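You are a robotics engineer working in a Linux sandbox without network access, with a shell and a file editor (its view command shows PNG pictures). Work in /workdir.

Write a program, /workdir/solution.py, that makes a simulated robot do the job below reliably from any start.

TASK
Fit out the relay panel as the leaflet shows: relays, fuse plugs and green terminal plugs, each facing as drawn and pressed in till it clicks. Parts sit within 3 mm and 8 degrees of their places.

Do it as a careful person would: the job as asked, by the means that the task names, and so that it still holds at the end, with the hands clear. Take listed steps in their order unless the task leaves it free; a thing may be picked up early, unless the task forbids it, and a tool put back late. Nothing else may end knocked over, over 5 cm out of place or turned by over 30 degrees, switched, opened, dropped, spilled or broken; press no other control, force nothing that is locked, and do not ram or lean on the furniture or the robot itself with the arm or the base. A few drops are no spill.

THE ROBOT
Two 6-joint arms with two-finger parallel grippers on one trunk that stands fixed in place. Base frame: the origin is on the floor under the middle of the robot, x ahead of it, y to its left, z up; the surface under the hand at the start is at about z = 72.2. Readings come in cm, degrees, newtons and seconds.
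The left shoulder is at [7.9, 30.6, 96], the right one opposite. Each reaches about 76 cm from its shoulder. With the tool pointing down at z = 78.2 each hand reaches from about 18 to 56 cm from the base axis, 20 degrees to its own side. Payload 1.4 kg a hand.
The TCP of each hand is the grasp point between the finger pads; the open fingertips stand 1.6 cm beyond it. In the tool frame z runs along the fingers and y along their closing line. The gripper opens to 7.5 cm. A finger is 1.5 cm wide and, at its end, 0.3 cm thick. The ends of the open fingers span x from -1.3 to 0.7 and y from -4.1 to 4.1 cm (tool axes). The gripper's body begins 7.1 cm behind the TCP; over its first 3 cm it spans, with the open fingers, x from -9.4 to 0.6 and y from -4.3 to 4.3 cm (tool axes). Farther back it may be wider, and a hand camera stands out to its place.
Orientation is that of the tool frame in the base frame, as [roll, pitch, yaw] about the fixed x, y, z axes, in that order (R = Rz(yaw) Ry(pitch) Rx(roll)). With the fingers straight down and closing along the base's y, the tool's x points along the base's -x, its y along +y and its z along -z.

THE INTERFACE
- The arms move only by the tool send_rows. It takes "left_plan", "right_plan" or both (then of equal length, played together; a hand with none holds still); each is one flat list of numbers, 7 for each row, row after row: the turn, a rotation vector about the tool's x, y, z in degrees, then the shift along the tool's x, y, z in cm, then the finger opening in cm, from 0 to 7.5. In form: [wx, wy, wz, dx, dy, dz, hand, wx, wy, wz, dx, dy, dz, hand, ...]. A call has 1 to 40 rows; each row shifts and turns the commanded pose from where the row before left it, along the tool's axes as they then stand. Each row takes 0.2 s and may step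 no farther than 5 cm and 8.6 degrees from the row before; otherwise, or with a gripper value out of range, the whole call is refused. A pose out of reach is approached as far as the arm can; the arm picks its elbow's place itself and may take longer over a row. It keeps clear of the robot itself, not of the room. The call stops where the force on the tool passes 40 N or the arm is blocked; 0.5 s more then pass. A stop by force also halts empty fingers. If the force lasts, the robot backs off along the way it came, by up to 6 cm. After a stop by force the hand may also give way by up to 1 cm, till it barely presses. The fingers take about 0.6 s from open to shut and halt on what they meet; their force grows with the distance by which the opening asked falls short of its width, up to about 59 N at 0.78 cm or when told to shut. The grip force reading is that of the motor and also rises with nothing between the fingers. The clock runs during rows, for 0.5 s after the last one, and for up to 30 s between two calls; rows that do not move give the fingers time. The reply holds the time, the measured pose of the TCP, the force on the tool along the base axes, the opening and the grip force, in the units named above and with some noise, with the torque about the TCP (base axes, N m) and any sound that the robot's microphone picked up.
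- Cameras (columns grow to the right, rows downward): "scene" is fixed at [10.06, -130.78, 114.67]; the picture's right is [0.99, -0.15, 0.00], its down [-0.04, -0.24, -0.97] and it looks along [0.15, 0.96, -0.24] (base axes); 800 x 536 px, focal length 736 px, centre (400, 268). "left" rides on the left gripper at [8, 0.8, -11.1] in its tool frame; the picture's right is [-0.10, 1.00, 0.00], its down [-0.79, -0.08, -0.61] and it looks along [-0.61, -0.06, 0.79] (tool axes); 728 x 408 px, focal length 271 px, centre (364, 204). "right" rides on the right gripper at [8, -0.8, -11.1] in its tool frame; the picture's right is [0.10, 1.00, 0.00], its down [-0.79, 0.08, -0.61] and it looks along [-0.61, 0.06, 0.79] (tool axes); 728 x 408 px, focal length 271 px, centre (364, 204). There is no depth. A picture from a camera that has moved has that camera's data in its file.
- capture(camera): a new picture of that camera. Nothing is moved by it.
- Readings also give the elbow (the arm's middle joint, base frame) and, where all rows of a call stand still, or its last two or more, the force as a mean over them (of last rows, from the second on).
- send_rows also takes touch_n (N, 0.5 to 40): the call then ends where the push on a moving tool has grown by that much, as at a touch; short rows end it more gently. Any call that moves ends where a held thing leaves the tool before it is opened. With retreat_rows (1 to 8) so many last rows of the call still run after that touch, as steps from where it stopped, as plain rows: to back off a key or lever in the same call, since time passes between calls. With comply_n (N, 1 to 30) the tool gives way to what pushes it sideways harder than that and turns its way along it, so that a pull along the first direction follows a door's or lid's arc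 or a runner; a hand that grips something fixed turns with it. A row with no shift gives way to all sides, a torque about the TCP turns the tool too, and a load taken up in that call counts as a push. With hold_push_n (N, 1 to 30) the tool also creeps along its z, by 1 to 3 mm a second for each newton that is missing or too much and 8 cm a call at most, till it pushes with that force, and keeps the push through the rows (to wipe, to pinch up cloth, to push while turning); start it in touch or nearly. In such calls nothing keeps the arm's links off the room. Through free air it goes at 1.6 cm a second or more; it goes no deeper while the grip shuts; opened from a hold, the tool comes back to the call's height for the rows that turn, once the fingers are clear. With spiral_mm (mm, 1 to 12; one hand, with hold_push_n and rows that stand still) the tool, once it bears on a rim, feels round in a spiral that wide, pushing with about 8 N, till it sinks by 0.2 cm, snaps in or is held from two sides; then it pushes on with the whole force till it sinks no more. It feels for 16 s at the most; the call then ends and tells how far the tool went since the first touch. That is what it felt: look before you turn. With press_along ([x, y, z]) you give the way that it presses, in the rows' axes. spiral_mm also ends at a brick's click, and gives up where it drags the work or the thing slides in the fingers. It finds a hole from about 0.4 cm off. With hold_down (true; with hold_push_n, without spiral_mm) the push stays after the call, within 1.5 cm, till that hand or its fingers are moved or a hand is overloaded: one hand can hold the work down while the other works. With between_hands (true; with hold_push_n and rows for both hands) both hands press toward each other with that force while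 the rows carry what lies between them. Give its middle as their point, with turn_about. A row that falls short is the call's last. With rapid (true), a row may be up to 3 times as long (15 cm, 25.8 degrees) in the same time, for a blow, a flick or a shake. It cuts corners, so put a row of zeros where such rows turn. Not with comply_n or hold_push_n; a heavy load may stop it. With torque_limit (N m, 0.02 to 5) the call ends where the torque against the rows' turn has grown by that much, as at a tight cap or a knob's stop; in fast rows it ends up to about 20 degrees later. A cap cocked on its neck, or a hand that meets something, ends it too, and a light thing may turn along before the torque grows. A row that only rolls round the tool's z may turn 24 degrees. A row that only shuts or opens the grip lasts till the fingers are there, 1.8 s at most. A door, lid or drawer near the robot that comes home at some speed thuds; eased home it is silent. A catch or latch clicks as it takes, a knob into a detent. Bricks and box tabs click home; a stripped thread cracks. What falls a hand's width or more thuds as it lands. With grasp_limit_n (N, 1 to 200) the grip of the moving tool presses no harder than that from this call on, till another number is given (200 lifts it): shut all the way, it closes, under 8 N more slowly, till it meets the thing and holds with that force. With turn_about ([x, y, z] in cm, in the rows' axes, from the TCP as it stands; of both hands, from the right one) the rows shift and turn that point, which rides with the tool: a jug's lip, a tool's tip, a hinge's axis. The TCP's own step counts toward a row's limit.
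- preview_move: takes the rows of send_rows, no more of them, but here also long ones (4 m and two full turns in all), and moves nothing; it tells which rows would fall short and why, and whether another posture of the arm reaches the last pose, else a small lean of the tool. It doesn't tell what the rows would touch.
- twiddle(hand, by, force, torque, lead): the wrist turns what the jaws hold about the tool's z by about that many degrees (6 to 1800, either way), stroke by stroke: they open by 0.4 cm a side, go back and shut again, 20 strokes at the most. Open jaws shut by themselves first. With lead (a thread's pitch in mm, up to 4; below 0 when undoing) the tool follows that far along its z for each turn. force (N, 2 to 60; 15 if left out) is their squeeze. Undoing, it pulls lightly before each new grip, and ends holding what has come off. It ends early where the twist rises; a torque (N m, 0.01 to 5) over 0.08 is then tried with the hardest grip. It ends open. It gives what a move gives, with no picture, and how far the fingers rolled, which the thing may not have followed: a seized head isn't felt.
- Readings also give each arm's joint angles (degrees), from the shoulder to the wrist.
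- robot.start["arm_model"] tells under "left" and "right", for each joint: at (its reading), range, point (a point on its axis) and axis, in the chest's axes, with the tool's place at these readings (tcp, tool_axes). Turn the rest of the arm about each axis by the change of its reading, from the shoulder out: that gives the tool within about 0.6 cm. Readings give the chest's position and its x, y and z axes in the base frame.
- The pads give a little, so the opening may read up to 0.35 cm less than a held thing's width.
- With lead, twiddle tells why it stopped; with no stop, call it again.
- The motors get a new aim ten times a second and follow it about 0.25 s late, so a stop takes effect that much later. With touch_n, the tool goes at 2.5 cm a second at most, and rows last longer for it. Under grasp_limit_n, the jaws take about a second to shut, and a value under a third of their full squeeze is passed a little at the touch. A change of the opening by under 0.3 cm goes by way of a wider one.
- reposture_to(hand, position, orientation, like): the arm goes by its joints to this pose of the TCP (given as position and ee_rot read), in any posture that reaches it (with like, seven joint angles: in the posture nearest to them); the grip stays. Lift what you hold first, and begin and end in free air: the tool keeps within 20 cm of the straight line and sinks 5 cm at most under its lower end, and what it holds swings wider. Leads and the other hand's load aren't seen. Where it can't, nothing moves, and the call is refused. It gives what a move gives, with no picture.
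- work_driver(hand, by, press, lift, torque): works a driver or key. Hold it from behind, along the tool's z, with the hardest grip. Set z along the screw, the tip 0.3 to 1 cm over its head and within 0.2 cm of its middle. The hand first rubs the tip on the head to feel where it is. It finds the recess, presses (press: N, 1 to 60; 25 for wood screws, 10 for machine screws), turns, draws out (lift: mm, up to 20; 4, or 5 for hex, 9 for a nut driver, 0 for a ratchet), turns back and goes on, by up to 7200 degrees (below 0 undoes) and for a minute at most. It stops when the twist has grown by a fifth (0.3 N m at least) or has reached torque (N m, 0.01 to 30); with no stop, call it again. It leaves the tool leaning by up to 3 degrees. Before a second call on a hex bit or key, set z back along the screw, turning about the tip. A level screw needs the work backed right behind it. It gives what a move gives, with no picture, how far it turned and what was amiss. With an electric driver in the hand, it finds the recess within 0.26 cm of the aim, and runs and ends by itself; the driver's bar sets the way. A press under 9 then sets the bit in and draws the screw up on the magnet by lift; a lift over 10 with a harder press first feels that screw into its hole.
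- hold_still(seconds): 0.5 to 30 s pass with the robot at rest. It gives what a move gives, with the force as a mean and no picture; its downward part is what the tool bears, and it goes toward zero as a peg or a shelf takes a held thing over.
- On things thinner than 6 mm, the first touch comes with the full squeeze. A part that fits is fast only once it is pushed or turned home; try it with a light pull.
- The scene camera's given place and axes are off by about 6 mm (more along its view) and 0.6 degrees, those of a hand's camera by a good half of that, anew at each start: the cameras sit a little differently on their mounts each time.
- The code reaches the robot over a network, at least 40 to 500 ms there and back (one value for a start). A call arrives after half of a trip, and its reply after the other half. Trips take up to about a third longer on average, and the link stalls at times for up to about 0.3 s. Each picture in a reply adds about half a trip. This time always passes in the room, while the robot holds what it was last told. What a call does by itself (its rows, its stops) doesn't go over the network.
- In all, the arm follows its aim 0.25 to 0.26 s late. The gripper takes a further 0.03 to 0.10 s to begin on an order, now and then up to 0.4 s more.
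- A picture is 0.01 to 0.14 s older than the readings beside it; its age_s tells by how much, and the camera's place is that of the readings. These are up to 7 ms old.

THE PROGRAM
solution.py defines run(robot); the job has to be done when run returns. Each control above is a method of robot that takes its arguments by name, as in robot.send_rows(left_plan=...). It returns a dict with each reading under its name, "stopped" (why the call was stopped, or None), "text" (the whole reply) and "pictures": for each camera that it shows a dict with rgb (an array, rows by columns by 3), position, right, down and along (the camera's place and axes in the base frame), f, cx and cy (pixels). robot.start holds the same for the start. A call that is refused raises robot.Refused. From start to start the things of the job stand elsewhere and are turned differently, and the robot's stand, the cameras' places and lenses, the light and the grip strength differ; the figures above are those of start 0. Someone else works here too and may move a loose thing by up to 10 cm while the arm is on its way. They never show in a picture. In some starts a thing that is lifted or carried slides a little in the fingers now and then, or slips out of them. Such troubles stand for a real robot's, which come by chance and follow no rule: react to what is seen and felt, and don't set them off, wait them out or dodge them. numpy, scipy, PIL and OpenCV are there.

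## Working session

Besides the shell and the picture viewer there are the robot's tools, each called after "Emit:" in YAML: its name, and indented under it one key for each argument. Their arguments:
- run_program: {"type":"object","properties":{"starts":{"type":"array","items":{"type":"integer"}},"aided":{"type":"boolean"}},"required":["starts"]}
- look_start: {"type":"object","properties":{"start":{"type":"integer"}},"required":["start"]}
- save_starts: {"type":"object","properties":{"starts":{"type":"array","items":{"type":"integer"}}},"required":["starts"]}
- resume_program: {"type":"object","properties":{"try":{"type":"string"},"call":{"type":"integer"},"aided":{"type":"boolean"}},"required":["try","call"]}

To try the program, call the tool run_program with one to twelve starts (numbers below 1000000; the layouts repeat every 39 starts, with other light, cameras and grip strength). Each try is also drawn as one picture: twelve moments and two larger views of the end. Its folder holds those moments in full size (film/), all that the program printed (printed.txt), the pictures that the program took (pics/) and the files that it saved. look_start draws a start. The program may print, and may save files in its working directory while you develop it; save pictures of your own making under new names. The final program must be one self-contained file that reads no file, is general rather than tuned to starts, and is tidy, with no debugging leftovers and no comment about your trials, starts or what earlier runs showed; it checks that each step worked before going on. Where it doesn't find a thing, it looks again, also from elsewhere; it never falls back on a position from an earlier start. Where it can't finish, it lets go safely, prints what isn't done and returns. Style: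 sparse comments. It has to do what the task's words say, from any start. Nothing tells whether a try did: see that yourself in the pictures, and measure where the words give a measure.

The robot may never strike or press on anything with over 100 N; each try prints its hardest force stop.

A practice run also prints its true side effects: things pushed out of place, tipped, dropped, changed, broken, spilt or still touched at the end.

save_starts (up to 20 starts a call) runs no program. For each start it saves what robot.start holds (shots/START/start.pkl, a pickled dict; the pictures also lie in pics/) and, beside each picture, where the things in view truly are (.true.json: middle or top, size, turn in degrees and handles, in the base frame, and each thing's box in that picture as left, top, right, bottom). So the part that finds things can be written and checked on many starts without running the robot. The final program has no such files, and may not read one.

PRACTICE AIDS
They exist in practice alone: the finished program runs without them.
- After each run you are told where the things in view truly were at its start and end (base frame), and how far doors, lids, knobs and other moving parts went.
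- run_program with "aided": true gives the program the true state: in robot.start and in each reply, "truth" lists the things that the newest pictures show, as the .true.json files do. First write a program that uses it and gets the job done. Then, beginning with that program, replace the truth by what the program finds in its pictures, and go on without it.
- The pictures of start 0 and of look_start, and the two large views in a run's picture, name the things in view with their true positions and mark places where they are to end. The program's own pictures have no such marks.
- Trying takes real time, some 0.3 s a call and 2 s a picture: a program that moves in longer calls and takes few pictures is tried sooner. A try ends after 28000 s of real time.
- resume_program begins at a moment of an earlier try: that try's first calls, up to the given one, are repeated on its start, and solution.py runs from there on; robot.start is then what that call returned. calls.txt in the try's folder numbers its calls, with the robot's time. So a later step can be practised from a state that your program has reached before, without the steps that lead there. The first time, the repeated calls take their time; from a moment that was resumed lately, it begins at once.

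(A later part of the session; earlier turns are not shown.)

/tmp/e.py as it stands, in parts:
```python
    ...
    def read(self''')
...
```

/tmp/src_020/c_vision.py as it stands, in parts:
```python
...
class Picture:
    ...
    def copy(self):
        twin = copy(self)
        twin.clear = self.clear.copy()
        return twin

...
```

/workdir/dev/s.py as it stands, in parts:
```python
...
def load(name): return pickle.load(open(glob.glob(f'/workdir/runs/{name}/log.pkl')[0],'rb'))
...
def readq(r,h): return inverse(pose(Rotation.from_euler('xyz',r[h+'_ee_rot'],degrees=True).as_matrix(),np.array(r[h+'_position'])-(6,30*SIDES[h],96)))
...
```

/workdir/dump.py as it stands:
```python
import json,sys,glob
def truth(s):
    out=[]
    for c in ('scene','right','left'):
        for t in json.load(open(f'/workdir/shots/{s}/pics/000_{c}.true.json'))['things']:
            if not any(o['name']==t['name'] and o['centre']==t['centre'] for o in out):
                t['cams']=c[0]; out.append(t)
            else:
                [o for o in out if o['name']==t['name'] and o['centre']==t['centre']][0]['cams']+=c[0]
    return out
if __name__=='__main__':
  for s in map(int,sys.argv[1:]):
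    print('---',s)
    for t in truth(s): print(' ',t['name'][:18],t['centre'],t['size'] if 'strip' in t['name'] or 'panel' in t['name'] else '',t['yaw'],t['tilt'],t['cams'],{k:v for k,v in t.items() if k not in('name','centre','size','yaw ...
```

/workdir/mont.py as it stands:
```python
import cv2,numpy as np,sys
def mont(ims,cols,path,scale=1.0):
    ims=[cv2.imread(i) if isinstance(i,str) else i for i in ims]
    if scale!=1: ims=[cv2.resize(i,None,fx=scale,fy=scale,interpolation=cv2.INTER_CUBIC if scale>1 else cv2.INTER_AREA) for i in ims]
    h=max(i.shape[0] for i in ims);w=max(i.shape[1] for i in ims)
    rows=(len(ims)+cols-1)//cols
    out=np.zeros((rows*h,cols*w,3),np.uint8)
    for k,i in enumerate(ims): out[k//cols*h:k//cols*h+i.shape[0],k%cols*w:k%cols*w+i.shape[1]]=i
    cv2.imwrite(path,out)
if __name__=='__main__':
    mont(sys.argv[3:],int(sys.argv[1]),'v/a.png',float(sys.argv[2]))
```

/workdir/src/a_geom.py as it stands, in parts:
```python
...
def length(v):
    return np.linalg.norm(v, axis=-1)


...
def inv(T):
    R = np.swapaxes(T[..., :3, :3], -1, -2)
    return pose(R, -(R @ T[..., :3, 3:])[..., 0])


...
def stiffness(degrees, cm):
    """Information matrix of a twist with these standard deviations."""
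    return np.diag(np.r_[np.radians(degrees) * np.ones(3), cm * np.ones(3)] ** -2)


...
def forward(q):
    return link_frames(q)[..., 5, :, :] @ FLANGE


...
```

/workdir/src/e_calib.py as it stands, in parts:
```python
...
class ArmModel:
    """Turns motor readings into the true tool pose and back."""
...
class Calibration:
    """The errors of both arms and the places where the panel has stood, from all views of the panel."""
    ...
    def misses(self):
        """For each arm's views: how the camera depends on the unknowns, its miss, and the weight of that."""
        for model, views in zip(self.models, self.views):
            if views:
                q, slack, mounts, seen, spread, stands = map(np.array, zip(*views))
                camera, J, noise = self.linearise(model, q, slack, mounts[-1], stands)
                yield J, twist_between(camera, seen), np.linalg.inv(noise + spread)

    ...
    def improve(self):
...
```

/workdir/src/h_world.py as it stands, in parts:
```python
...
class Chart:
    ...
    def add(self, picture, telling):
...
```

Emit:
run_program:
  starts: [40,41,48,52,56,66]

```text
start 40: the program ran to its end; ended at 1413 s after 800 calls; force stops 0; side effects: none; picture: runs/021_start40/film.png
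truly, at the start (base frame, cm): relay panel middle [61.3, 3.4, 74.2], turned -94.0 degrees; orange relay middle [47.7, 6.7, 74.4], turned 130.0 degrees; blue relay middle [51.4, 45.7, 75.1], turned -89.0 degrees; blue relay middle [64.7, 28.0, 74.4], turned -94.0 degrees; orange relay middle [42.0, 6.3, 74.4], turned -143.0 degrees; purple relay middle [42.9, 18.4, 74.4], turned 149.0 degrees; red fuse plug middle [65.0, -35.7, 72.8], turned 124.0 degrees; yellow fuse plug middle [41.9, -2.7, 72.8], turned 22.0 degrees; three way terminal plug middle [41.7, -18.8, 73.0], turned 107.0 degrees; five way terminal plug middle [68.9, -28.8, 73.0], turned -95.0 degrees; four way terminal plug middle [47.2, -22.6, 73.0], turned 22.0 degrees; relay strip middle [51.6, 35.3, 72.9], turned -89.0 degrees; plug strip middle [52.5, -24.5, 72.9], turned -90.0 degrees
truly, at the end (base frame, cm): relay panel middle [61.3, 3.4, 74.2], turned -94.0 degrees; orange relay middle [64.9, -1.4, 77.7], turned -93.0 degrees; blue relay middle [51.4, 45.7, 75.1], turned -89.0 degrees; blue relay middle [64.7, 28.0, 74.4], turned -94.0 degrees; orange relay middle [65.8, 12.1, 77.7], turned -93.0 degrees; purple relay middle [39.2, 4.3, 74.4], turned -32.0 degrees; red fuse plug middle [57.7, 12.9, 76.8], turned 86.0 degrees; yellow fuse plug middle [57.5, 9.1, 76.8], turned 86.0 degrees; three way terminal plug middle [56.9, 4.3, 76.3], turned -94.0 degrees; five way terminal plug middle [56.6, 0.0, 76.3], turned -95.0 degrees; four way terminal plug middle [56.3, -4.6, 76.3], turned -94.0 degrees; relay strip middle [51.6, 35.3, 72.9], turned -89.0 degrees; plug strip middle [52.5, -24.5, 72.9], turned -90.0 degrees
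Setback: stopped in row 6 (left hand): the arm was blocked; the commanded pose is now the measured one
Setback: stopped in row 6 (left hand): the arm was blocked; the commanded pose is now the measured one
Setback: stopped in row 6 (right hand): the arm was blocked; the commanded pose is now the measured one
Setback: stopped in row 6 (right hand): the arm was blocked; the commanded pose is now the measured one
Setback: stopped in row 6 (right hand): the arm was blocked; the commanded pose is now the measured one
Setback: stopped in row 6 (right hand): the arm was blocked; the commanded pose is now the measured one
Setback: stopped in row 6 (right hand): the arm was blocked; the commanded pose is now the measured one
Setback: stopped in row 6 (right hand): the arm was blocked; the commanded pose is now the measured one
Setback: stopped in row 6 (right hand): the arm was blocked; the commanded pose is now the measured one
Setback: stopped in row 6 (right hand): the arm was blocked; the commanded pose is now the measured one
Setback: stopped in row 6 (right hand): the arm was blocked; the commanded pose is now the measured one
Setback: stopped in row 6 (right hand): the arm was blocked; the commanded pose is now the measured one
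Setback: stopped in row 6 (right hand): the arm was blocked; the commanded pose is now the measured one
Setback: stopped in row 6 (right hand): the arm was blocked; the commanded pose is now the measured one
Setback: stopped in row 6 (right hand): the arm was blocked; the commanded pose is now the measured one
Not fitted: K2 (blue relay), K3 (blue relay), K5 (purple relay)

start 41: the program ran to its end; ended at 791 s after 404 calls; force stops 0; side effects: none; picture: runs/021_start41/film.png
truly, at the start (base frame, cm): relay panel middle [40.5, 7.4, 74.2], turned -92.0 degrees; orange relay middle [45.0, 30.3, 73.6], turned -106.0 degrees; blue relay middle [41.0, 48.4, 75.1], turned -99.0 degrees; blue relay middle [25.4, 1.7, 74.4], turned 142.0 degrees; orange relay middle [49.1, 28.5, 74.4], turned 111.0 degrees; purple relay middle [27.4, 12.1, 74.4], turned 173.0 degrees; red fuse plug middle [20.8, -14.0, 72.8], turned -148.0 degrees; yellow fuse plug middle [52.0, -29.6, 72.8], turned 40.0 degrees; three way terminal plug middle [51.5, -9.9, 73.0], turned 159.0 degrees; five way terminal plug middle [26.1, 8.5, 73.0], turned -162.0 degrees; four way terminal plug middle [40.1, -7.7, 73.0], turned -102.0 degrees; plug strip middle [32.5, -19.5, 72.9], turned -90.0 degrees; fuse strip middle [43.5, -16.5, 72.9], turned -90.0 degrees; relay strip middle [39.4, 38.1, 72.9], turned -99.0 degrees; leaflet middle [66.5, 3.7, 85.5], turned -81.0 degrees
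truly, at the end (base frame, cm): relay panel middle [40.5, 7.4, 74.2], turned -92.0 degrees; orange relay middle [45.0, 30.3, 73.6], turned -106.0 degrees; blue relay middle [25.4, 1.7, 74.4], turned 142.0 degrees; orange relay middle [49.1, 28.5, 74.4], turned 111.0 degrees; purple relay middle [27.4, 12.1, 74.4], turned 173.0 degrees; red fuse plug middle [20.8, -14.0, 72.8], turned -148.0 degrees; yellow fuse plug middle [52.0, -29.6, 72.8], turned 40.0 degrees; three way terminal plug middle [51.5, -9.9, 73.0], turned 159.0 degrees; five way terminal plug middle [26.1, 8.5, 73.0], turned -162.0 degrees; four way terminal plug middle [40.1, -7.7, 73.0], turned -102.0 degrees; relay strip middle [39.4, 38.1, 72.9], turned -99.0 degrees; plug strip middle [32.5, -19.5, 72.9], turned -90.0 degrees; fuse strip middle [43.5, -16.5, 72.9], turned -90.0 degrees
Setback: the views of the panel disagree
Setback: the views of the panel disagree
Setback: the views of the panel disagree
Setback: the views of the panel disagree
Setback: the views of the panel disagree
Setback: the views of the panel disagree
Setback: the views of the panel disagree
Setback: the views of the panel disagree
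Setback: the views of the panel disagree
Setback: the views of the panel disagree
Setback: the views of the panel disagree
Setback: the views of the panel disagree
Not fitted: K1 (orange relay), K2 (blue relay), K3 (blue relay), K4 (orange relay), K5 (purple relay), F1 (red fuse plug), F2 (yellow fuse plug), X1 (green 3 way plug), X2 (green 5 way plug), X3 (green 4 way plug)

start 48: the program ran to its end; ended at 969 s after 570 calls; force stops 0; side effects: none; picture: runs/021_start48/film.png
truly, at the start (base frame, cm): relay panel middle [49.5, 2.0, 74.2], turned -90.0 degrees; orange relay middle [62.2, 17.7, 74.4], turned -80.0 degrees; blue relay middle [41.8, 44.7, 75.1], turned -85.0 degrees; blue relay middle [32.9, 20.9, 74.4], turned 8.0 degrees; orange relay middle [37.8, 17.2, 74.4], turned 153.0 degrees; purple relay middle [56.9, 25.1, 74.4], turned 78.0 degrees; red fuse plug middle [49.7, -37.6, 72.8], turned -4.0 degrees; yellow fuse plug middle [33.8, 11.2, 72.8], turned -16.0 degrees; three way terminal plug middle [36.5, -16.8, 73.0], turned 162.0 degrees; five way terminal plug middle [35.6, -0.2, 73.0], turned 88.0 degrees; four way terminal plug middle [36.6, -14.3, 73.0], turned 82.0 degrees; plug strip middle [42.5, -24.5, 72.9], turned -90.0 degrees; fuse strip middle [53.5, -21.5, 72.9], turned -90.0 degrees; relay strip middle [42.7, 34.3, 72.9], turned -85.0 degrees; leaflet middle [74.3, -7.8, 85.5], turned -103.0 degrees
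truly, at the end (base frame, cm): relay panel middle [49.5, 2.0, 74.2], turned -90.0 degrees; orange relay middle [53.5, 11.0, 77.7], turned -90.0 degrees; blue relay middle [53.4, 6.6, 77.7], turned -90.0 degrees; blue relay middle [53.5, 2.1, 77.7], turned -90.0 degrees; orange relay middle [53.5, -2.4, 77.7], turned -89.0 degrees; purple relay middle [53.5, -7.0, 77.7], turned -90.0 degrees; red fuse plug middle [45.3, 11.2, 76.8], turned 90.0 degrees; yellow fuse plug middle [45.2, 7.4, 76.8], turned 90.0 degrees; three way terminal plug middle [45.0, 2.6, 76.3], turned -89.0 degrees; five way terminal plug middle [45.0, -1.7, 76.3], turned -91.0 degrees; four way terminal plug middle [45.0, -6.3, 76.3], turned -89.0 degrees; relay strip middle [42.7, 34.4, 72.9], turned -85.0 degrees; plug strip middle [42.5, -24.5, 72.9], turned -90.0 degrees; fuse strip middle [53.5, -21.5, 72.9], turned -90.0 degrees
Setback: stopped in row 5 (right hand): the arm was blocked; the commanded pose is now the measured one
Setback: stopped in row 5 (right hand): the arm was blocked; the commanded pose is now the measured one
Setback: stopped in row 5 (right hand): the arm was blocked; the commanded pose is now the measured one
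All parts have clicked in.

start 52: the program ran to its end; ended at 1456 s after 692 calls; force stops 0; side effects: none; picture: runs/021_start52/film.png
truly, at the start (base frame, cm): relay panel middle [38.9, -9.3, 74.2], turned -89.0 degrees; orange relay middle [21.0, 0.0, 74.4], turned 62.0 degrees; blue relay middle [23.0, 32.1, 75.1], turned -67.0 degrees; blue relay middle [23.1, -12.3, 74.4], turned -131.0 degrees; orange relay middle [47.3, 21.5, 74.4], turned -21.0 degrees; purple relay middle [43.0, 11.8, 74.4], turned 60.0 degrees; red fuse plug middle [48.6, -34.6, 73.3], turned -177.0 degrees; yellow fuse plug middle [22.2, -18.7, 72.8], turned 2.0 degrees; three way terminal plug middle [45.4, -43.8, 73.0], turned 143.0 degrees; five way terminal plug middle [22.5, -29.9, 73.0], turned 178.0 degrees; four way terminal plug middle [27.4, -25.7, 73.0], turned 115.0 degrees; relay strip middle [27.1, 22.6, 72.9], turned -67.0 degrees; plug strip middle [32.5, -34.5, 72.9], turned -90.0 degrees; fuse strip middle [45.0, -34.2, 72.9], turned -87.0 degrees; leaflet middle [61.7, -7.4, 85.5], turned -88.0 degrees
truly, at the end (base frame, cm): relay panel middle [38.9, -9.3, 74.2], turned -89.0 degrees; orange relay middle [42.7, -0.2, 77.7], turned -89.0 degrees; blue relay middle [42.8, -4.7, 77.7], turned -88.0 degrees; blue relay middle [42.9, -9.2, 77.7], turned -88.0 degrees; orange relay middle [43.0, -13.6, 77.7], turned -88.0 degrees; purple relay middle [43.1, -18.1, 77.7], turned -89.0 degrees; red fuse plug middle [48.6, -34.6, 73.3], turned -177.0 degrees; yellow fuse plug middle [34.6, -4.0, 76.8], turned 90.0 degrees; three way terminal plug middle [34.4, -8.8, 76.3], turned -88.0 degrees; five way terminal plug middle [34.5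, -13.1, 76.3], turned -89.0 degrees; four way terminal plug middle [34.6, -17.7, 76.3], turned -89.0 degrees; plug strip middle [32.5, -34.5, 72.9], turned -90.0 degrees; relay strip middle [27.1, 22.6, 72.9], turned -67.0 degrees; fuse strip middle [45.0, -34.2, 72.9], turned -87.0 degrees
Setback: no way to grasp it
Setback: no way to grasp it
Setback: no way to grasp it
Setback: out of reach
Setback: it does not look like the part
Setback: no way to grasp it
Setback: no way to grasp it
Setback: no way to grasp it
Setback: no way to grasp it
Setback: it does not look like the part
Setback: no way to grasp it
Setback: it does not look like the part
Setback: no way to grasp it
Setback: no way to grasp it
Setback: no way to grasp it
Setback: no way to grasp it
Setback: no way to grasp it
Setback: no way to grasp it
Setback: no way to grasp it
Setback: no way to grasp it
Setback: no way to grasp it
Setback: no way to grasp it
Setback: no way to grasp it
Setback: the grasp missed
Setback: it does not lie as it seemed to
Setback: it does not look like the part
Not fitted: F1 (red fuse plug)

start 56: the program ran to its end; ended at 923 s after 554 calls; force stops 0; side effects: none; picture: runs/021_start56/film.png
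truly, at the start (base frame, cm): relay panel middle [42.1, -1.8, 74.2], turned -88.0 degrees; orange relay middle [27.7, 8.6, 74.4], turned -174.0 degrees; blue relay middle [41.0, 41.0, 75.1], turned -99.0 degrees; blue relay middle [19.7, 24.2, 74.4], turned -72.0 degrees; orange relay middle [20.6, 10.7, 74.4], turned 115.0 degrees; purple relay middle [23.5, 5.2, 74.4], turned 0.0 degrees; red fuse plug middle [43.6, -18.2, 72.8], turned 8.0 degrees; yellow fuse plug middle [24.2, -4.9, 72.8], turned 123.0 degrees; three way terminal plug middle [26.7, -21.6, 73.0], turned 34.0 degrees; five way terminal plug middle [32.5, -42.2, 73.0], turned -158.0 degrees; four way terminal plug middle [42.8, -41.3, 73.0], turned -57.0 degrees; plug strip middle [32.5, -29.5, 72.9], turned -90.0 degrees; fuse strip middle [43.5, -26.5, 72.9], turned -90.0 degrees; relay strip middle [39.5, 30.8, 72.9], turned -99.0 degrees; leaflet middle [65.3, -15.1, 85.5], turned -82.0 degrees
truly, at the end (base frame, cm): relay panel middle [42.0, -1.9, 74.2], turned -88.0 degrees; orange relay middle [46.0, -6.3, 77.8], turned -88.0 degrees; blue relay middle [45.9, 2.8, 77.7], turned -89.0 degrees; blue relay middle [19.7, 24.2, 74.4], turned -72.0 degrees; purple relay middle [46.2, -10.8, 77.7], turned -89.0 degrees; red fuse plug middle [37.5, 7.2, 76.8], turned 91.0 degrees; yellow fuse plug middle [37.6, 3.4, 76.8], turned 92.0 degrees; three way terminal plug middle [37.5, -1.4, 76.3], turned -89.0 degrees; five way terminal plug middle [37.6, -5.7, 76.3], turned -89.0 degrees; four way terminal plug middle [37.7, -10.3, 76.3], turned -88.0 degrees; plug strip middle [32.5, -29.5, 72.9], turned -90.0 degrees; relay strip middle [39.5, 30.8, 72.9], turned -99.0 degrees; fuse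 strip middle [43.5, -26.5, 72.9], turned -90.0 degrees
Setback: no way to grasp it
Setback: no way to grasp it
Setback: no way to grasp it
Setback: no way to grasp it
Setback: no way to grasp it
Setback: no way to grasp it
Setback: no way to grasp it
Setback: no way to grasp it
Setback: no way to grasp it
Setback: no way to grasp it
Setback: no way to grasp it
Setback: no way to grasp it
Setback: no way to grasp it
Setback: no way to grasp it
Setback: no way to grasp it
Setback: no way to grasp it
Setback: no way to grasp it
Setback: no way to grasp it
Setback: no way to grasp it
Setback: no way to grasp it
Not fitted: K3 (blue relay)

start 66: the program ran to its end; ended at 789 s after 436 calls; force stops 0; side effects: rp plug1 is still touched; picture: runs/021_start66/film.png
truly, at the start (base frame, cm): relay panel middle [40.0, -3.1, 74.2], turned -88.0 degrees; orange relay middle [19.6, 26.5, 74.4], turned -139.0 degrees; blue relay middle [34.9, 39.1, 75.1], turned -94.0 degrees; blue relay middle [53.8, 20.0, 74.4], turned -26.0 degrees; orange relay middle [27.0, 10.6, 74.4], turned 5.0 degrees; purple relay middle [43.6, 21.7, 74.4], turned 35.0 degrees; red fuse plug middle [52.0, -34.6, 72.8], turned -159.0 degrees; yellow fuse plug middle [24.5, -36.1, 72.8], turned 54.0 degrees; three way terminal plug middle [50.9, -42.8, 73.0], turned 115.0 degrees; five way terminal plug middle [38.8, -29.0, 73.1], turned 65.0 degrees; four way terminal plug middle [25.4, -29.6, 73.0], turned 22.0 degrees; plug strip middle [32.5, -29.5, 72.9], turned -90.0 degrees; fuse strip middle [43.5, -26.5, 72.9], turned -90.0 degrees; relay strip middle [34.2, 28.7, 72.9], turned -94.0 degrees; leaflet middle [64.7, -5.3, 85.5], turned -85.0 degrees; banana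 plug middle [64.9, 27.4, 72.6], turned -175.0 degrees
truly, at the end (base frame, cm): relay panel middle [40.0, -3.1, 74.2], turned -88.0 degrees; orange relay middle [19.6, 26.5, 74.4], turned -139.0 degrees; blue relay middle [44.0, -2.9, 77.7], turned -88.0 degrees; blue relay middle [43.8, 1.5, 77.7], turned -88.0 degrees; orange relay middle [44.1, -7.4, 77.7], turned -89.0 degrees; purple relay middle [44.3, -12.0, 77.7], turned -88.0 degrees; red fuse plug middle [35.5, 6.0, 76.8], turned 92.0 degrees; yellow fuse plug middle [35.7, 2.2, 76.8], turned 92.0 degrees; three way terminal plug middle [50.9, -42.8, 73.0], turned 115.0 degrees; five way terminal plug middle [26.2, -41.1, 96.1], turned 74.0 degrees; four way terminal plug middle [25.4, -29.6, 73.0], turned 22.0 degrees; relay strip middle [34.2, 28.7, 72.9], turned -94.0 degrees; plug strip middle [32.5, -29.5, 72.9], turned -90.0 degrees; fuse strip middle [43.5, -26.5, 72.9], turned -90.0 degrees
Setback: no way to grasp it
Setback: no way to grasp it
Setback: no way to grasp it
Setback: no way to grasp it
Setback: no way to grasp it
Setback: no way to grasp it
Setback: no way to grasp it
Setback: no way to grasp it
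Setback: no way to grasp it
Setback: no way to grasp it
Setback: no way to grasp it
Setback: no way to grasp it
Setback: no way to grasp it
Setback: no way to grasp it
Setback: no way to grasp it
Setback: no way to grasp it
Setback: no way to grasp it
Setback: no way to grasp it
Setback: no way to grasp it
Setback: no way to grasp it
Setback: no way on with this grasp
Setback: no way on with this grasp
Setback: no way on with this grasp
Setback: no way on with this grasp
Setback: no way on with this grasp
Setback: no way on with this grasp
Setback: no way on with this grasp
Setback: no way on with this grasp
Setback: no way on with this grasp
Setback: no way on with this grasp
Setback: no way on with this grasp
Setback: no way on with this grasp
Setback: no way on with this grasp
Setback: no way on with this grasp
Setback: no way on with this grasp
Setback: no way on with this grasp
Setback: no way on with this grasp
Setback: no way on with this grasp
Setback: no way on with this grasp
Setback: no way on with this grasp
Setback: no way on with this grasp
Setback: no way on with this grasp
Setback: no way on with this grasp
Setback: no way on with this grasp
Setback: no way on with this grasp
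Setback: no way on with this grasp
Setback: no way on with this grasp
Setback: no way on with this grasp
Setback: no way on with this grasp
Setback: no way on with this grasp
Setback: no way on with this grasp
Setback: no way on with this grasp
Not fitted: K1 (orange relay), X1 (green 3 way plug), X2 (green 5 way plug), X3 (green 4 way plug)
```

```bash
cd /workdir && echo "def print(*a,**k):
    if a[0]!='Setback:':__import__('builtins').print(*a,**k)" >> dev/hook.py; cd runs; for s in 40 48; do grep TROUBLE 021_start$s/say.txt | sed 's/stopped.*measured one//' | cut -c1-110 | sed -n '1p;3p;9p'; done; head -3 021_start41/say.txt; export OPENBLAS_NUM_THREADS=1; cd ..; cat > /tmp/a.py <<'E'
exec(open('/workdir/dev/s.py').read())
for s in (40,48):
    L=load(f'021_start{s}');C=L['calls'];n=0
    for a,c in zip(C,C[1:]):
        if c['r'].get('stopped'):
            n+=1
            if n in (1,3,9):
                h=c['hands'][0];print(s,c['n'],h,np.degrees(c['aim'][h]).round(1),np.degrees(readq(c['r'],h)).round(1),np.degrees(a['aim'][h]).round(1),c['r'][h+'_force'])
L=load('021_start41')
print([(i,e.get('count'),round(e.get('share',0),2)) for i,e in enumerate(L['pics'][:14]) if e.get('found')],L['places'])
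E
python3 /tmp/a.py | sed 's/np.float64//g'
```

```text
[29 c74 15] TROUBLE  carry_on plug_in:2055 press_home press send
[53 c190 27] TROUBLE  carry_on plug_in:2055 press_home press send
[82 c329 45] TROUBLE  carry_on plug_in:2055 press_home press send
[56 c209 28] TROUBLE  carry_on plug_in:2055 press_home press send
[62 c254 31] TROUBLE  carry_on plug_in:2055 press_home press send
[12 c28 5] discord 11
[13 c30 5] discord 27
[14 c32 6] discord 211
40 73 left [-18.6  67.1 -18.9  19.5   7.3 -11.4] [-19.   58.7 -22.4   8.6   9.1 -10.9] [-18.6  61.1 -22.6   8.8   8.6 -11.5] [-2.7, 0.6, 3.1]
40 126 left [-32.9  76.8 -33.8  22.4  17.4 -20. ] [-33.3  68.1 -37.9  10.6  21.3 -19.5] [-32.9  70.4 -37.6  10.6  20.5 -20. ] [-5.0, 2.7, 1.8]
40 310 right [ 27.   73.4 -27.1  24.3 -20.7  22.3] [ 27.5  65.4 -32.   13.5 -25.1  21.8] [ 27.   67.2 -30.9  12.8 -23.9  22.3] [2.6, 2.1, 1.1]
48 208 right [ 38.2  67.2 -17.8  36.7 -15.4  30.2] [ 38.6  56.5 -22.8  25.8 -21.5  30.5] [ 38.2  64.1 -19.6  32.7 -17.2  30.2] [-0.3, 0.1, 2.9]
48 253 right [ 38.2  67.5 -18.4  37.2 -15.4  30.4] [ 38.6  56.9 -23.9  26.6 -20.7  30.6] [ 38.2  64.4 -20.2  33.3 -17.   30.4] [-0.6, -0.9, 2.8]
[(4, 416, (0.88)), (7, 371, (0.87)), (12, 560, (0.82)), (13, 578, (0.86))] [[ 40.77    5.892 -93.034]]
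```

```bash
cd /workdir && export OPENBLAS_NUM_THREADS=1; cat > /tmp/a.py <<'E'
exec(open('/workdir/dev/s.py').read())
R=[]
for s in (40,48,52,56,66):
    L=load(f'021_start{s}');C=L['calls']
    for a,c in zip(C,C[1:]):
        if c['call']=='send_rows':
            h=c['hands'][0];q=readq(c['r'],h);d=c['aim'][h]-q
            if np.abs(d).max()>.06:
                R.append((round(float(length((forward(c['aim'][h])-forward(q))[:3,3])),1),s,c['n'],np.degrees(d)[1:5].round(1).tolist(),(c['r']['stopped'] or '')[11:16],c['r'].get('heard',''),c['r'][h+'_force'][2],round(c['r']['clock']-a['r'].get('clock',0),1)))
R.sort()
print(len(R),sum(r[5]=='snap' for r in R))
for r in [r for r in R if not r[4]][-12:]+[r for r in R if r[4]][:8:2]:print(*r)
print('snaps',[(r[0],round(r[6])) for r in R if r[5]])
print([c['r']['text'][:400] for c in C if c['r'].get('stopped')][:1])
E
python3 /tmp/a.py; grep -A3 -m2 "touch" runs/021_start40/say.txt | cut -c1-110 | head -5
```

```text
96 39
12.3 48 86 [7.6, 3.9, 8.7, -1.1]   22.2 1.6
12.3 48 92 [7.6, 3.9, 8.6, -1.0]   21.1 1.7
12.3 48 100 [7.0, 3.8, 10.1, -1.0]  snap 19.1 1.6
12.4 52 205 [7.9, 3.9, 6.5, 3.7]  snap 19.9 1.9
12.5 40 710 [8.3, 3.7, 6.0, -0.9]   21.0 1.7
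12.9 66 152 [8.7, 3.8, 6.0, 4.6]   22.0 1.7
13.0 40 641 [6.6, 4.1, 8.7, -3.3]  snap 17.3 1.9
13.3 48 80 [8.1, 4.5, 9.3, -0.9]   22.8 1.6
13.7 48 240 [8.6, 4.2, 7.8, 4.4]   21.8 1.7
13.9 48 201 [8.5, 4.8, 7.5, 4.7]   21.7 1.7
14.1 48 217 [8.5, 4.8, 7.9, 4.4]   20.9 1.6
14.9 66 162 [9.6, 5.5, 6.1, 6.0]   25.7 1.7
14.9 40 83 [7.4, 3.6, 12.3, -2.2] row 6 snap 2.6 2.4
15.3 40 73 [8.4, 3.5, 10.8, -1.7] row 6  3.1 2.4
16.0 40 198 [8.2, 4.8, 10.5, 3.9] row 6  0.7 2.4
16.1 40 310 [8.0, 4.9, 10.8, 4.4] row 6  1.1 2.4
snaps [(3.4, 17), (3.9, 15), (4.0, 16), (4.3, 16), (4.5, 15), (4.5, 16), (4.6, 17), (5.0, 16), (5.1, 15), (5.2, 18), (5.8, 17), (5.8, 17), (6.2, 16), (6.2, 16), (6.3, 15), (6.3, 19), (6.5, 17), (6.5, 19), (6.6, 20), (6.6, 16), (6.9, 17), (7.2, 17), (7.7, 20), (8.0, 18), (8.1, 15), (8.3, 17), (8.5, 19), (8.9, 18), (9.6, 17), (10.0, 16), (10.3, 16), (10.5, 17), (10.9, 19), (11.9, 15), (12.3, 19), (12.4, 20), (13.0, 17), (14.9, 3), (16.7, 3)]
[]
[29 c72 15] touch [ 0.01 -0.1  -0.17] 
[29 c73 15] STOP {'stopped': 'stopped in row 6 (left hand): the arm was blocked; the commanded pose is now the
[29 c74 15] TROUBLE stopped in row 6 (left hand): the arm was blocked; the commanded pose is now the measured 
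[29 c75 16] next [   3.1 1000.     6.9]
--
```

```bash
cd /workdir && export OPENBLAS_NUM_THREADS=1; cat > dev/cal.py <<'E'
exec(open('/workdir/dev/s.py').read())
def fit(L,scale=1,n=999):
    ms=[ArmModel((6,30*s,96)) for s in (1,-1)];c=Calibration(ms);S=ArmModel.SPREAD.copy();ArmModel.SPREAD=S*scale;idx=[[],[]]
    for i,e in enumerate(L['pics'][:n]):
        if e.get('found') and e['panel'] is not None:
            k=int(e['h']=='right');idx[k].append(i)
            c.add(ms[k],e['q'],e['slack'],L['mounts'][k],inv(e['panel'])@e['camera'],stiffness(.15,.08),False)
    for _ in range(5):c.improve()
    ArmModel.SPREAD=S
    return c,ms,idx
if __name__=='__main__':
  for s in sys.argv[1:]:
    L=load(s);c,ms,idx=fit(L,3)
    for m,ii,(J,miss,W) in zip(ms,idx,c.misses()):
        d=np.einsum("ni,nij,nj->n", miss, W, miss);e=np.degrees(m.errors)
        print(s[4:],len(ii),'off',e[:6].round(1),'sag',e[7:11].round(2),'tanh',e[15:17].round(1),'tilt',e[24:26].round(1),m.errors[27:].round(1),[(ii[k],round(d[k])) for k in np.argsort(-d)[:3]])
E
python3 dev/cal.py 021_start{41,40,48,52,56,66}
```

```text
start41 50 off [-1.3  3.9  8.2 -5.2  0.  -2.3] sag [-0.22 -1.19 -0.77  0.18] tanh [0.6 0.5] tilt [-0.3 -1.9] [-0.1 -0.2 -0. ] [(171, 2630), (12, 304), (29, 296)]
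start41 12 off [-0.7 -0.  -0.2  2.6 -3.2  0.3] sag [-0.   -0.    0.01 -0.  ] tanh [ 0.1 -0. ] tilt [-0.1  0.5] [ 0.1  0.2 -0. ] [(70, 70), (7, 2), (85, 1)]
start40 63 off [ 1.7  0.2  0.5  1.9  0.6 -1.1] sag [ 0.05 -0.01  0.17  0.07] tanh [0.2 0.4] tilt [ 0. -1.] [ 0.1  0.1 -0.2] [(72, 7), (2, 6), (3, 5)]
start40 58 off [ 1.3  0.2  0.2 -2.6  1.7 -0.6] sag [ 0.07 -0.07  0.14  0.03] tanh [0.1 0.3] tilt [-0.  -0.9] [-0.1 -0.1  0.2] [(7, 1536), (11, 7), (146, 6)]
start48 53 off [ 2.6 -1.2  0.5  5.8 -1.4 -1.8] sag [ 0.09  0.01  0.23 -0.01] tanh [0.2 0.2] tilt [-0.3 -0.6] [ 0.2  0.1 -0.8] [(1, 473), (13, 16), (12, 13)]
start48 43 off [ 2.1  0.2  0.6 -0.5 -0.8  2.5] sag [ 0.05  0.02 -0.23  0.03] tanh [0.4 0.3] tilt [-0.  -1.1] [-0.2 -0.1  0. ] [(7, 5), (54, 4), (116, 4)]
start52 64 off [ 0.9  0.4 -0.2  2.3  1.   2.2] sag [ 0.03  0.07 -0.21 -0.03] tanh [0.4 0.2] tilt [ 0.1 -0.9] [ 0.1 -0.1 -0.2] [(50, 9), (12, 5), (47, 4)]
start52 61 off [ 1.   0.3 -0.  -0.8  0.1  0.6] sag [0.04 0.03 0.11 0.01] tanh [0.2 0.2] tilt [ 0.  -0.7] [-0.1  0.1  0. ] [(189, 4), (7, 3), (218, 3)]
start56 76 off [ 0.3  0.6  0.2  2.9 -0.   0.8] sag [ 0.03  0.04 -0.07 -0.03] tanh [0.2 0.4] tilt [-0.  -0.9] [ 0.   0.1 -0.1] [(39, 26), (1, 17), (13, 11)]
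start56 53 off [ 0.5 -0.4  0.1  2.2  0.   0.4] sag [0.08 0.03 0.44 0.29] tanh [0.  0.4] tilt [-0.2 -1. ] [-0.  -0.1 -0.4] [(6, 37), (10, 30), (11, 30)]
start66 69 off [ 2.   0.6 -0.2  3.1 -1.5  2.4] sag [0.03 0.04 0.14 0.  ] tanh [0.3 0.4] tilt [ 0.2 -0.9] [ 0.1  0.1 -0.2] [(40, 3), (38, 3), (116, 3)]
start66 36 off [ 1.5  0.4 -0.4 -1.5  0.1  0. ] sag [ 0.04  0.06  0.08 -0.04] tanh [0.1 0.2] tilt [ 0.1 -0.8] [-0.1 -0.1  0.1] [(7, 7), (18, 6), (23, 4)]
```

```bash
cd /workdir && wc src/*.py && cat build.py && cat dev/hook.py && cat dev/ed.py
```

```text
   154    686   4830 src/a_geom.py
   105    729   5272 src/b_models.py
   264   1586  12976 src/c_vision.py
   314   2100  16600 src/d_parts.py
   113    637   5641 src/e_calib.py
   160    857   7407 src/f_arm.py
   121    726   5533 src/g_space.py
   320   1795  16438 src/h_world.py
   224   1635  12028 src/i_plan.py
   268   1508  13926 src/j_skills.py
    87    406   3704 src/k_main.py
  2130  12665 104355 total
import glob,sys
def source(extra=()):
    return '\n\n'.join(open(f).read().strip('\n')+'\n' for f in sorted(glob.glob('/workdir/src/*.py'))+list(extra))
if __name__=='__main__':
    s=source(sys.argv[1:]);compile(s,'solution.py','exec');open('/workdir/solution.py','w').write(s);print(s.count('\n'),'lines')
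import pickle as _pk, time as _tm, os as _os
np.set_printoptions(precision=2,suppress=True,linewidth=190)
LOG=[];CALLS=[];_snap=Bench.snap;_T0=_tm.process_time();_N=[0]
def _s(self,arm):
    p=_snap(self,arm);p.e=dict(h=arm.name,f=p.f,q=p.q,slack=p.slack,panel=None,camera=p.camera,mount=arm.mount,width=p.width,other=p.other,filled=[s.name for s in self.seats if s.filled],held=[(a.name,a.held.kind.name,a.held.T.copy(),a.tool,a.held.colour) for a in self.arms if a.held]);LOG.append(p.e)
    return p
def note(p,**k):p.e.update(k)
Bench.snap=_s
def say(*a): print(f'[{len(LOG)-1} c{_N[0]} {_tm.process_time()-_T0:.0f}]',*a,file=open('say.txt','a') if _os.path.basename(_os.getcwd())!='tmp' else None)
class Tap:
    def __init__(s,r):s._r=r;s.start=r.start;s.Refused=r.Refused
    def __getattr__(s,n):
        def f(**k):
            _N[0]+=1;r=getattr(s._r,n)(**k)
            CALLS.append(dict(n=_N[0],call=n,pic=len(LOG),args={a:v for a,v in k.items() if not a.endswith('plan')},hands=[a[:-5] for a in k if a.endswith('plan')],aim={a.name:a.aim.copy() for a in s.bench.arms},r={a:v for a,v in r.items() if a!='pictures'}));return r
        return f
_init=Bench.__init__
def _i(self,robot):
    t=Tap(robot);_init(self,t);t.bench=self;globals()['BENCH']=self
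Bench.__init__=_i
def _ids():return {**{k.name:k for k in [RELAY,FUSE,*PLUGS.values()]},**{n:c for n,c in globals().items() if isinstance(c,type) and c.__module__==__name__}}
def _enc(o,memo,ids):
    if id(o) in ids:return ('@id',ids[id(o)])
    if isinstance(o,Tap):return ('@robot',)
    if isinstance(o,Picture):return None
    if type(o).__module__==__name__:
        if id(o) in memo:return ('@ref',id(o))
        memo.add(id(o));return ('@obj',type(o).__name__,id(o),{k:_enc(v,memo,ids) for k,v in vars(o).items()})
    if isinstance(o,(list,tuple)):return type(o)(_enc(v,memo,ids) for v in o)
    if isinstance(o,dict):return {k:_enc(v,memo,ids) for k,v in o.items() if k!='pictures'}
    return o
def _dec(o,memo,tap):
    if isinstance(o,tuple) and o and isinstance(o[0],str) and o[0][:1]=='@':
        if o[0]=='@id':return _ids()[o[1]]
        if o[0]=='@robot':return tap
        if o[0]=='@ref':return memo[o[1]]
        x=memo[o[2]]=object.__new__(_ids()[o[1]]);vars(x).update(_dec(o[3],memo,tap));return x
    if isinstance(o,(list,tuple)):return type(o)(_dec(v,memo,tap) for v in o)
    if isinstance(o,dict):return {k:_dec(v,memo,tap) for k,v in o.items()}
    return o
def checkpoint(b,tag,*more):
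    say('ck',tag);_pk.dump(_enc((b,*more),set(),{id(v):k for k,v in _ids().items()}),open(f'ck{_N[0]}.pkl','wb'))
def restore(robot,path):
    t=Tap(robot);x=_dec(_pk.load(open(path,'rb')),{},t);t.bench=globals()['BENCH']=x[0];return x
def save(b,**k):
    _pk.dump(dict(pics=LOG,calls=CALLS,
      views=b.calibration.views,places=b.calibration.places,mounts=[a.mount for a in b.arms],errors=[a.model.errors for a in b.arms],sheet=b.sheet,strips=b.strips,**k),open('log.pkl','wb'))
def show(p,tag,colour,g,*more):
    note(p,fit=(g[0].kind.name,g[0].T),tag=tag,colour=colour)
    say(tag,colour,[(x.kind.name[:5],rest_of(x.T),round(float(x.cost),1)) for x in g[:2]] if len(g)>1 else '','snug %.2f'%snugness(g[0].kind,g[0].T,p,colour) if tag!='held' else '',*more)
_run=run
def run(robot):
    try:_run(robot)
    finally:save(BENCH);say('end; MB',__import__('resource').getrusage(0).ru_maxrss//1024)
def where(e):return ' '.join(f.name+(':%d'%f.lineno if not isinstance(e,Trouble) or f.name in('hand_over','pick','plug_in','reach_round') else '') for f in __import__('traceback').extract_tb(e.__traceback__)[1:])
def print(*a,**k):
    if a[0]!='Setback:':__import__('builtins').print(*a,**k)
def sub(path,*pairs):
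    p='/workdir/src/'+path;s=open(p).read()
    for a,b in zip(pairs[::2],pairs[1::2]):
        assert s.count(a)==1,(s.count(a),a)
        s=s.replace(a,b)
    open(p,'w').write(s)
def between(path,a,b,new):
    p='/workdir/src/'+path;s=open(p).read();assert s.count(a)==1,(s.count(a),a)
    i=s.index(a);j=s.index(b,i+len(a)) if b else len(s)
    open(p,'w').write(s[:i]+new+s[j:])
```

```bash
cd /workdir && cat src/f_arm.py
```

```text
# ---------------------------------------------------------------- driving an arm

class Trouble(Exception):
    """A step did not work; the caller looks again and tries anew."""


SPRINGS = np.array([80, 80, 80, 10, 10, 10])  # N m per radian that a joint is off its command
RUN_UP = np.radians([0.7, 1, 1.3, 1.5, 1.3, 1.3])


def friction(q):
    """How far each joint trails its command."""
    load = np.abs(gravity_torque(q))
    return np.radians([0.22, 0.2, 0.2, 0.6, 0.63, 0.6] + load * [0, 0.12, 0.1, 0.15, 0.15, 0])


def beyond_scatter(miss):
    """The share of a miss that is likely to come again."""
    return miss * (0.45 + 0.55 * min(length(miss) / 0.8, 1))


class Arm:
    def __init__(self, robot, name):
        self.robot, self.name, self.side = robot, name, SIDES[name]
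        self.model = ArmModel(np.round(robot.start["chest position"], 1) + (6, 30 * self.side, 0))
        self.mount = nominal_mount(self.side)
        self.q, self.slack = np.zeros(6), np.zeros(6)
        self.read(robot.start)
        self.aim, self.grip = self.q.copy(), min(self.opening, 7.5)
        self.rest = pose(turn(Z, 15 * self.side) @ DOWN, (27, 41 * self.side, TABLE + 25))
        self.held, self.lost, self.heard, self.pair = None, None, "", [self]

    @property
    def clicked(self):
        return "snap" in self.heard or "click" in self.heard

    @property
    def tool(self):
        return self.model.tool(self.q, self.slack)

    def imagined(self, T, grip):
        twin = copy(self)
        twin.q, twin.slack, twin.grip, twin.held = self.model.joints(T), 0, grip, None
        return twin

    def read(self, reply):
        R = Rotation.from_euler("xyz", reply[self.name + "_ee_rot"], degrees=True).as_matrix()
        q = inverse(pose(R, np.array(reply[self.name + "_position"]) - self.model.shoulder))
        a = reply[self.name + "_joint angles"]
        coarse = np.radians([-self.side * a[0], a[1], a[3] - 90, a[4], self.side * (a[5] - 90), -self.side * a[6]])
        if not np.abs(q - coarse).max() < 0.03:
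            q = coarse
        self.slack = np.clip(self.slack + np.degrees(q - self.q) / 0.25, -1, 1)
        self.q, self.opening = q, reply[self.name + "_width"]
        self.force = np.array(reply.get(self.name + "_mean force", reply[self.name + "_force"]))

    def rows(self, aims):
        """Plan rows that lead the command through these joint angles."""
        rows = []
        for a, b in zip([self.aim, *aims], aims):
            for count in range(1, 200):
                T = forward(np.linspace(a, b, count + 1))
                steps = twist_between(T[:-1], T[1:])
                if length(steps[:, 3:]).max() < 4.5 and length(steps[:, :3]).max() < 0.145:
                    break
            rows += [[*np.degrees(step[:3]), *step[3:], self.grip] for step in steps]
        return np.array(rows)

    def take(self, reply):
        self.heard += str(reply.get("heard", ""))
        for arm in self.pair:
            arm.read(reply)

    def send(self, aims, still=0):
        """Plays the command through these joint angles."""
        if not np.isfinite(aims).all():
            raise Trouble("out of reach")
        rows = self.rows([*aims, *[aims[-1]] * still])
        self.aim = np.array(aims[-1])
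        for k in range(0, len(rows), 40):
            reply = self.robot.send_rows(**{self.name + "_plan": rows[k:k + 40].ravel().tolist()})
            self.take(reply)
            problem = reply["stopped"] or "out of reach" in reply["text"] and "out of reach"
            if problem:
                say('STOP', {k: v for k, v in reply.items() if not k.startswith(('left_', 'right_', 'chest', 'text', 'pic'))})
                self.repose(self.q)
            for arm in self.pair:
                if arm.held and arm.opening < 0.45:
                    arm.held, arm.lost, problem = None, arm.held, "the part slipped out"
            if problem:
                raise Trouble(problem)

    def follow(self, path, still=1):
        """Leads the joints through these angles, commanding as far ahead as their friction needs."""
        aims, last, lag = [], self.q, self.aim - self.q
        for q in path:
            moving = np.abs(q - last) > 1e-4
            lag = np.where(moving, np.sign(q - last) * friction(q), lag)
            aims.append(np.clip(q + lag, LOWER - 0.02, UPPER + 0.02))
            last = q
        self.send(aims, still)

    def line(self, T, step=1.0):
        """Joint angles along the straight way to a tool pose."""
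        start = self.tool
        twist = twist_between(start, T)
        count = int(max(length(twist[3:]) / step, length(twist[:3]) / 0.08)) + 1
        poses = nudged(start, np.linspace(0, twist, count + 1))
        path = self.model.joints(poses, self.slack)
        if leeway(path[1:]).min() < -1:
            raise Trouble("out of reach")
        slack = np.clip(self.slack + np.degrees(path - path[0]) / 0.12, -1, 1)
        return self.model.joints(poses, slack)[1:]

    def lean(self, force, point):
        """How far the joints must be commanded ahead for a point on the tool to push with this force."""
        links = self.q + self.model.joint_error(self.q, self.slack)
        T = forward(links) @ pose(p=point)
        return force @ T[:3, :3] @ jacobian(links, T)[3:] / (100 * SPRINGS)

    def set_grip(self, width, rows=2):
        self.grip = float(np.clip(width, 0, 7.5))
        self.send([self.aim] * rows)

    def repose(self, q):
        """An absolute move, after which the command is known exactly."""
        T = shifted(forward(q), self.model.shoulder)
        angles = Rotation.from_matrix(T[:3, :3]).as_euler("xyz", degrees=True)
        try:
            self.take(self.robot.reposture_to(hand=self.name, position=T[:3, 3].tolist(), orientation=angles.tolist()))
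            self.aim = q if np.abs(q - self.q).max() < 0.1 else self.q
        except self.robot.Refused:
            self.aim = self.q

    def go(self, T, step=1.0):
        self.follow(self.line(T, step))

    def approach(self, T, point, back, onward=()):
        """Draws a point on the tool back and comes at a pose, every joint moving enough not to stick."""
        q = self.model.joints(T)
        straight = self.model.joints(shifted(T, back)) - q
        if min(leeway(q), leeway(q + straight)) < 0:
            raise Trouble("out of reach")
        offsets = straight + np.random.default_rng(0).normal(size=(6000, 6)) * RUN_UP
        offsets = np.sign(offsets) * np.maximum(np.abs(offsets), RUN_UP)
        twists = (offsets - straight) @ jacobian(q, forward(q) @ pose(p=point)).T
        offset = offsets[length(twists * (5, 5, 5, 1, 2, 0.5)).argmin()]
        q, lag = self.model.joints(T, -np.sign(offset)), np.sign(offset) * friction(q)
        aims = [q + offset + lag] + [q - lag + step for step in (offset, offset / 2, 0, *onward)]
        self.send(np.clip(aims, LOWER - 0.02, UPPER + 0.02), 1)

    def settle(self, T, point, back, tolerance, trim=np.zeros(3)):
        """Approaches a pose till a point on the tool is within tolerance (tool axes); gives the aim's correction."""
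        for k in range(6):
            miss = apply(self.tool, point) - apply(T, point)
            if length(miss @ T[:3, :3] / tolerance) < 1 + 0.15 * k:
                break
            trim = trim - beyond_scatter(miss)
            self.approach(shifted(T, trim), point, back)
        return trim
```

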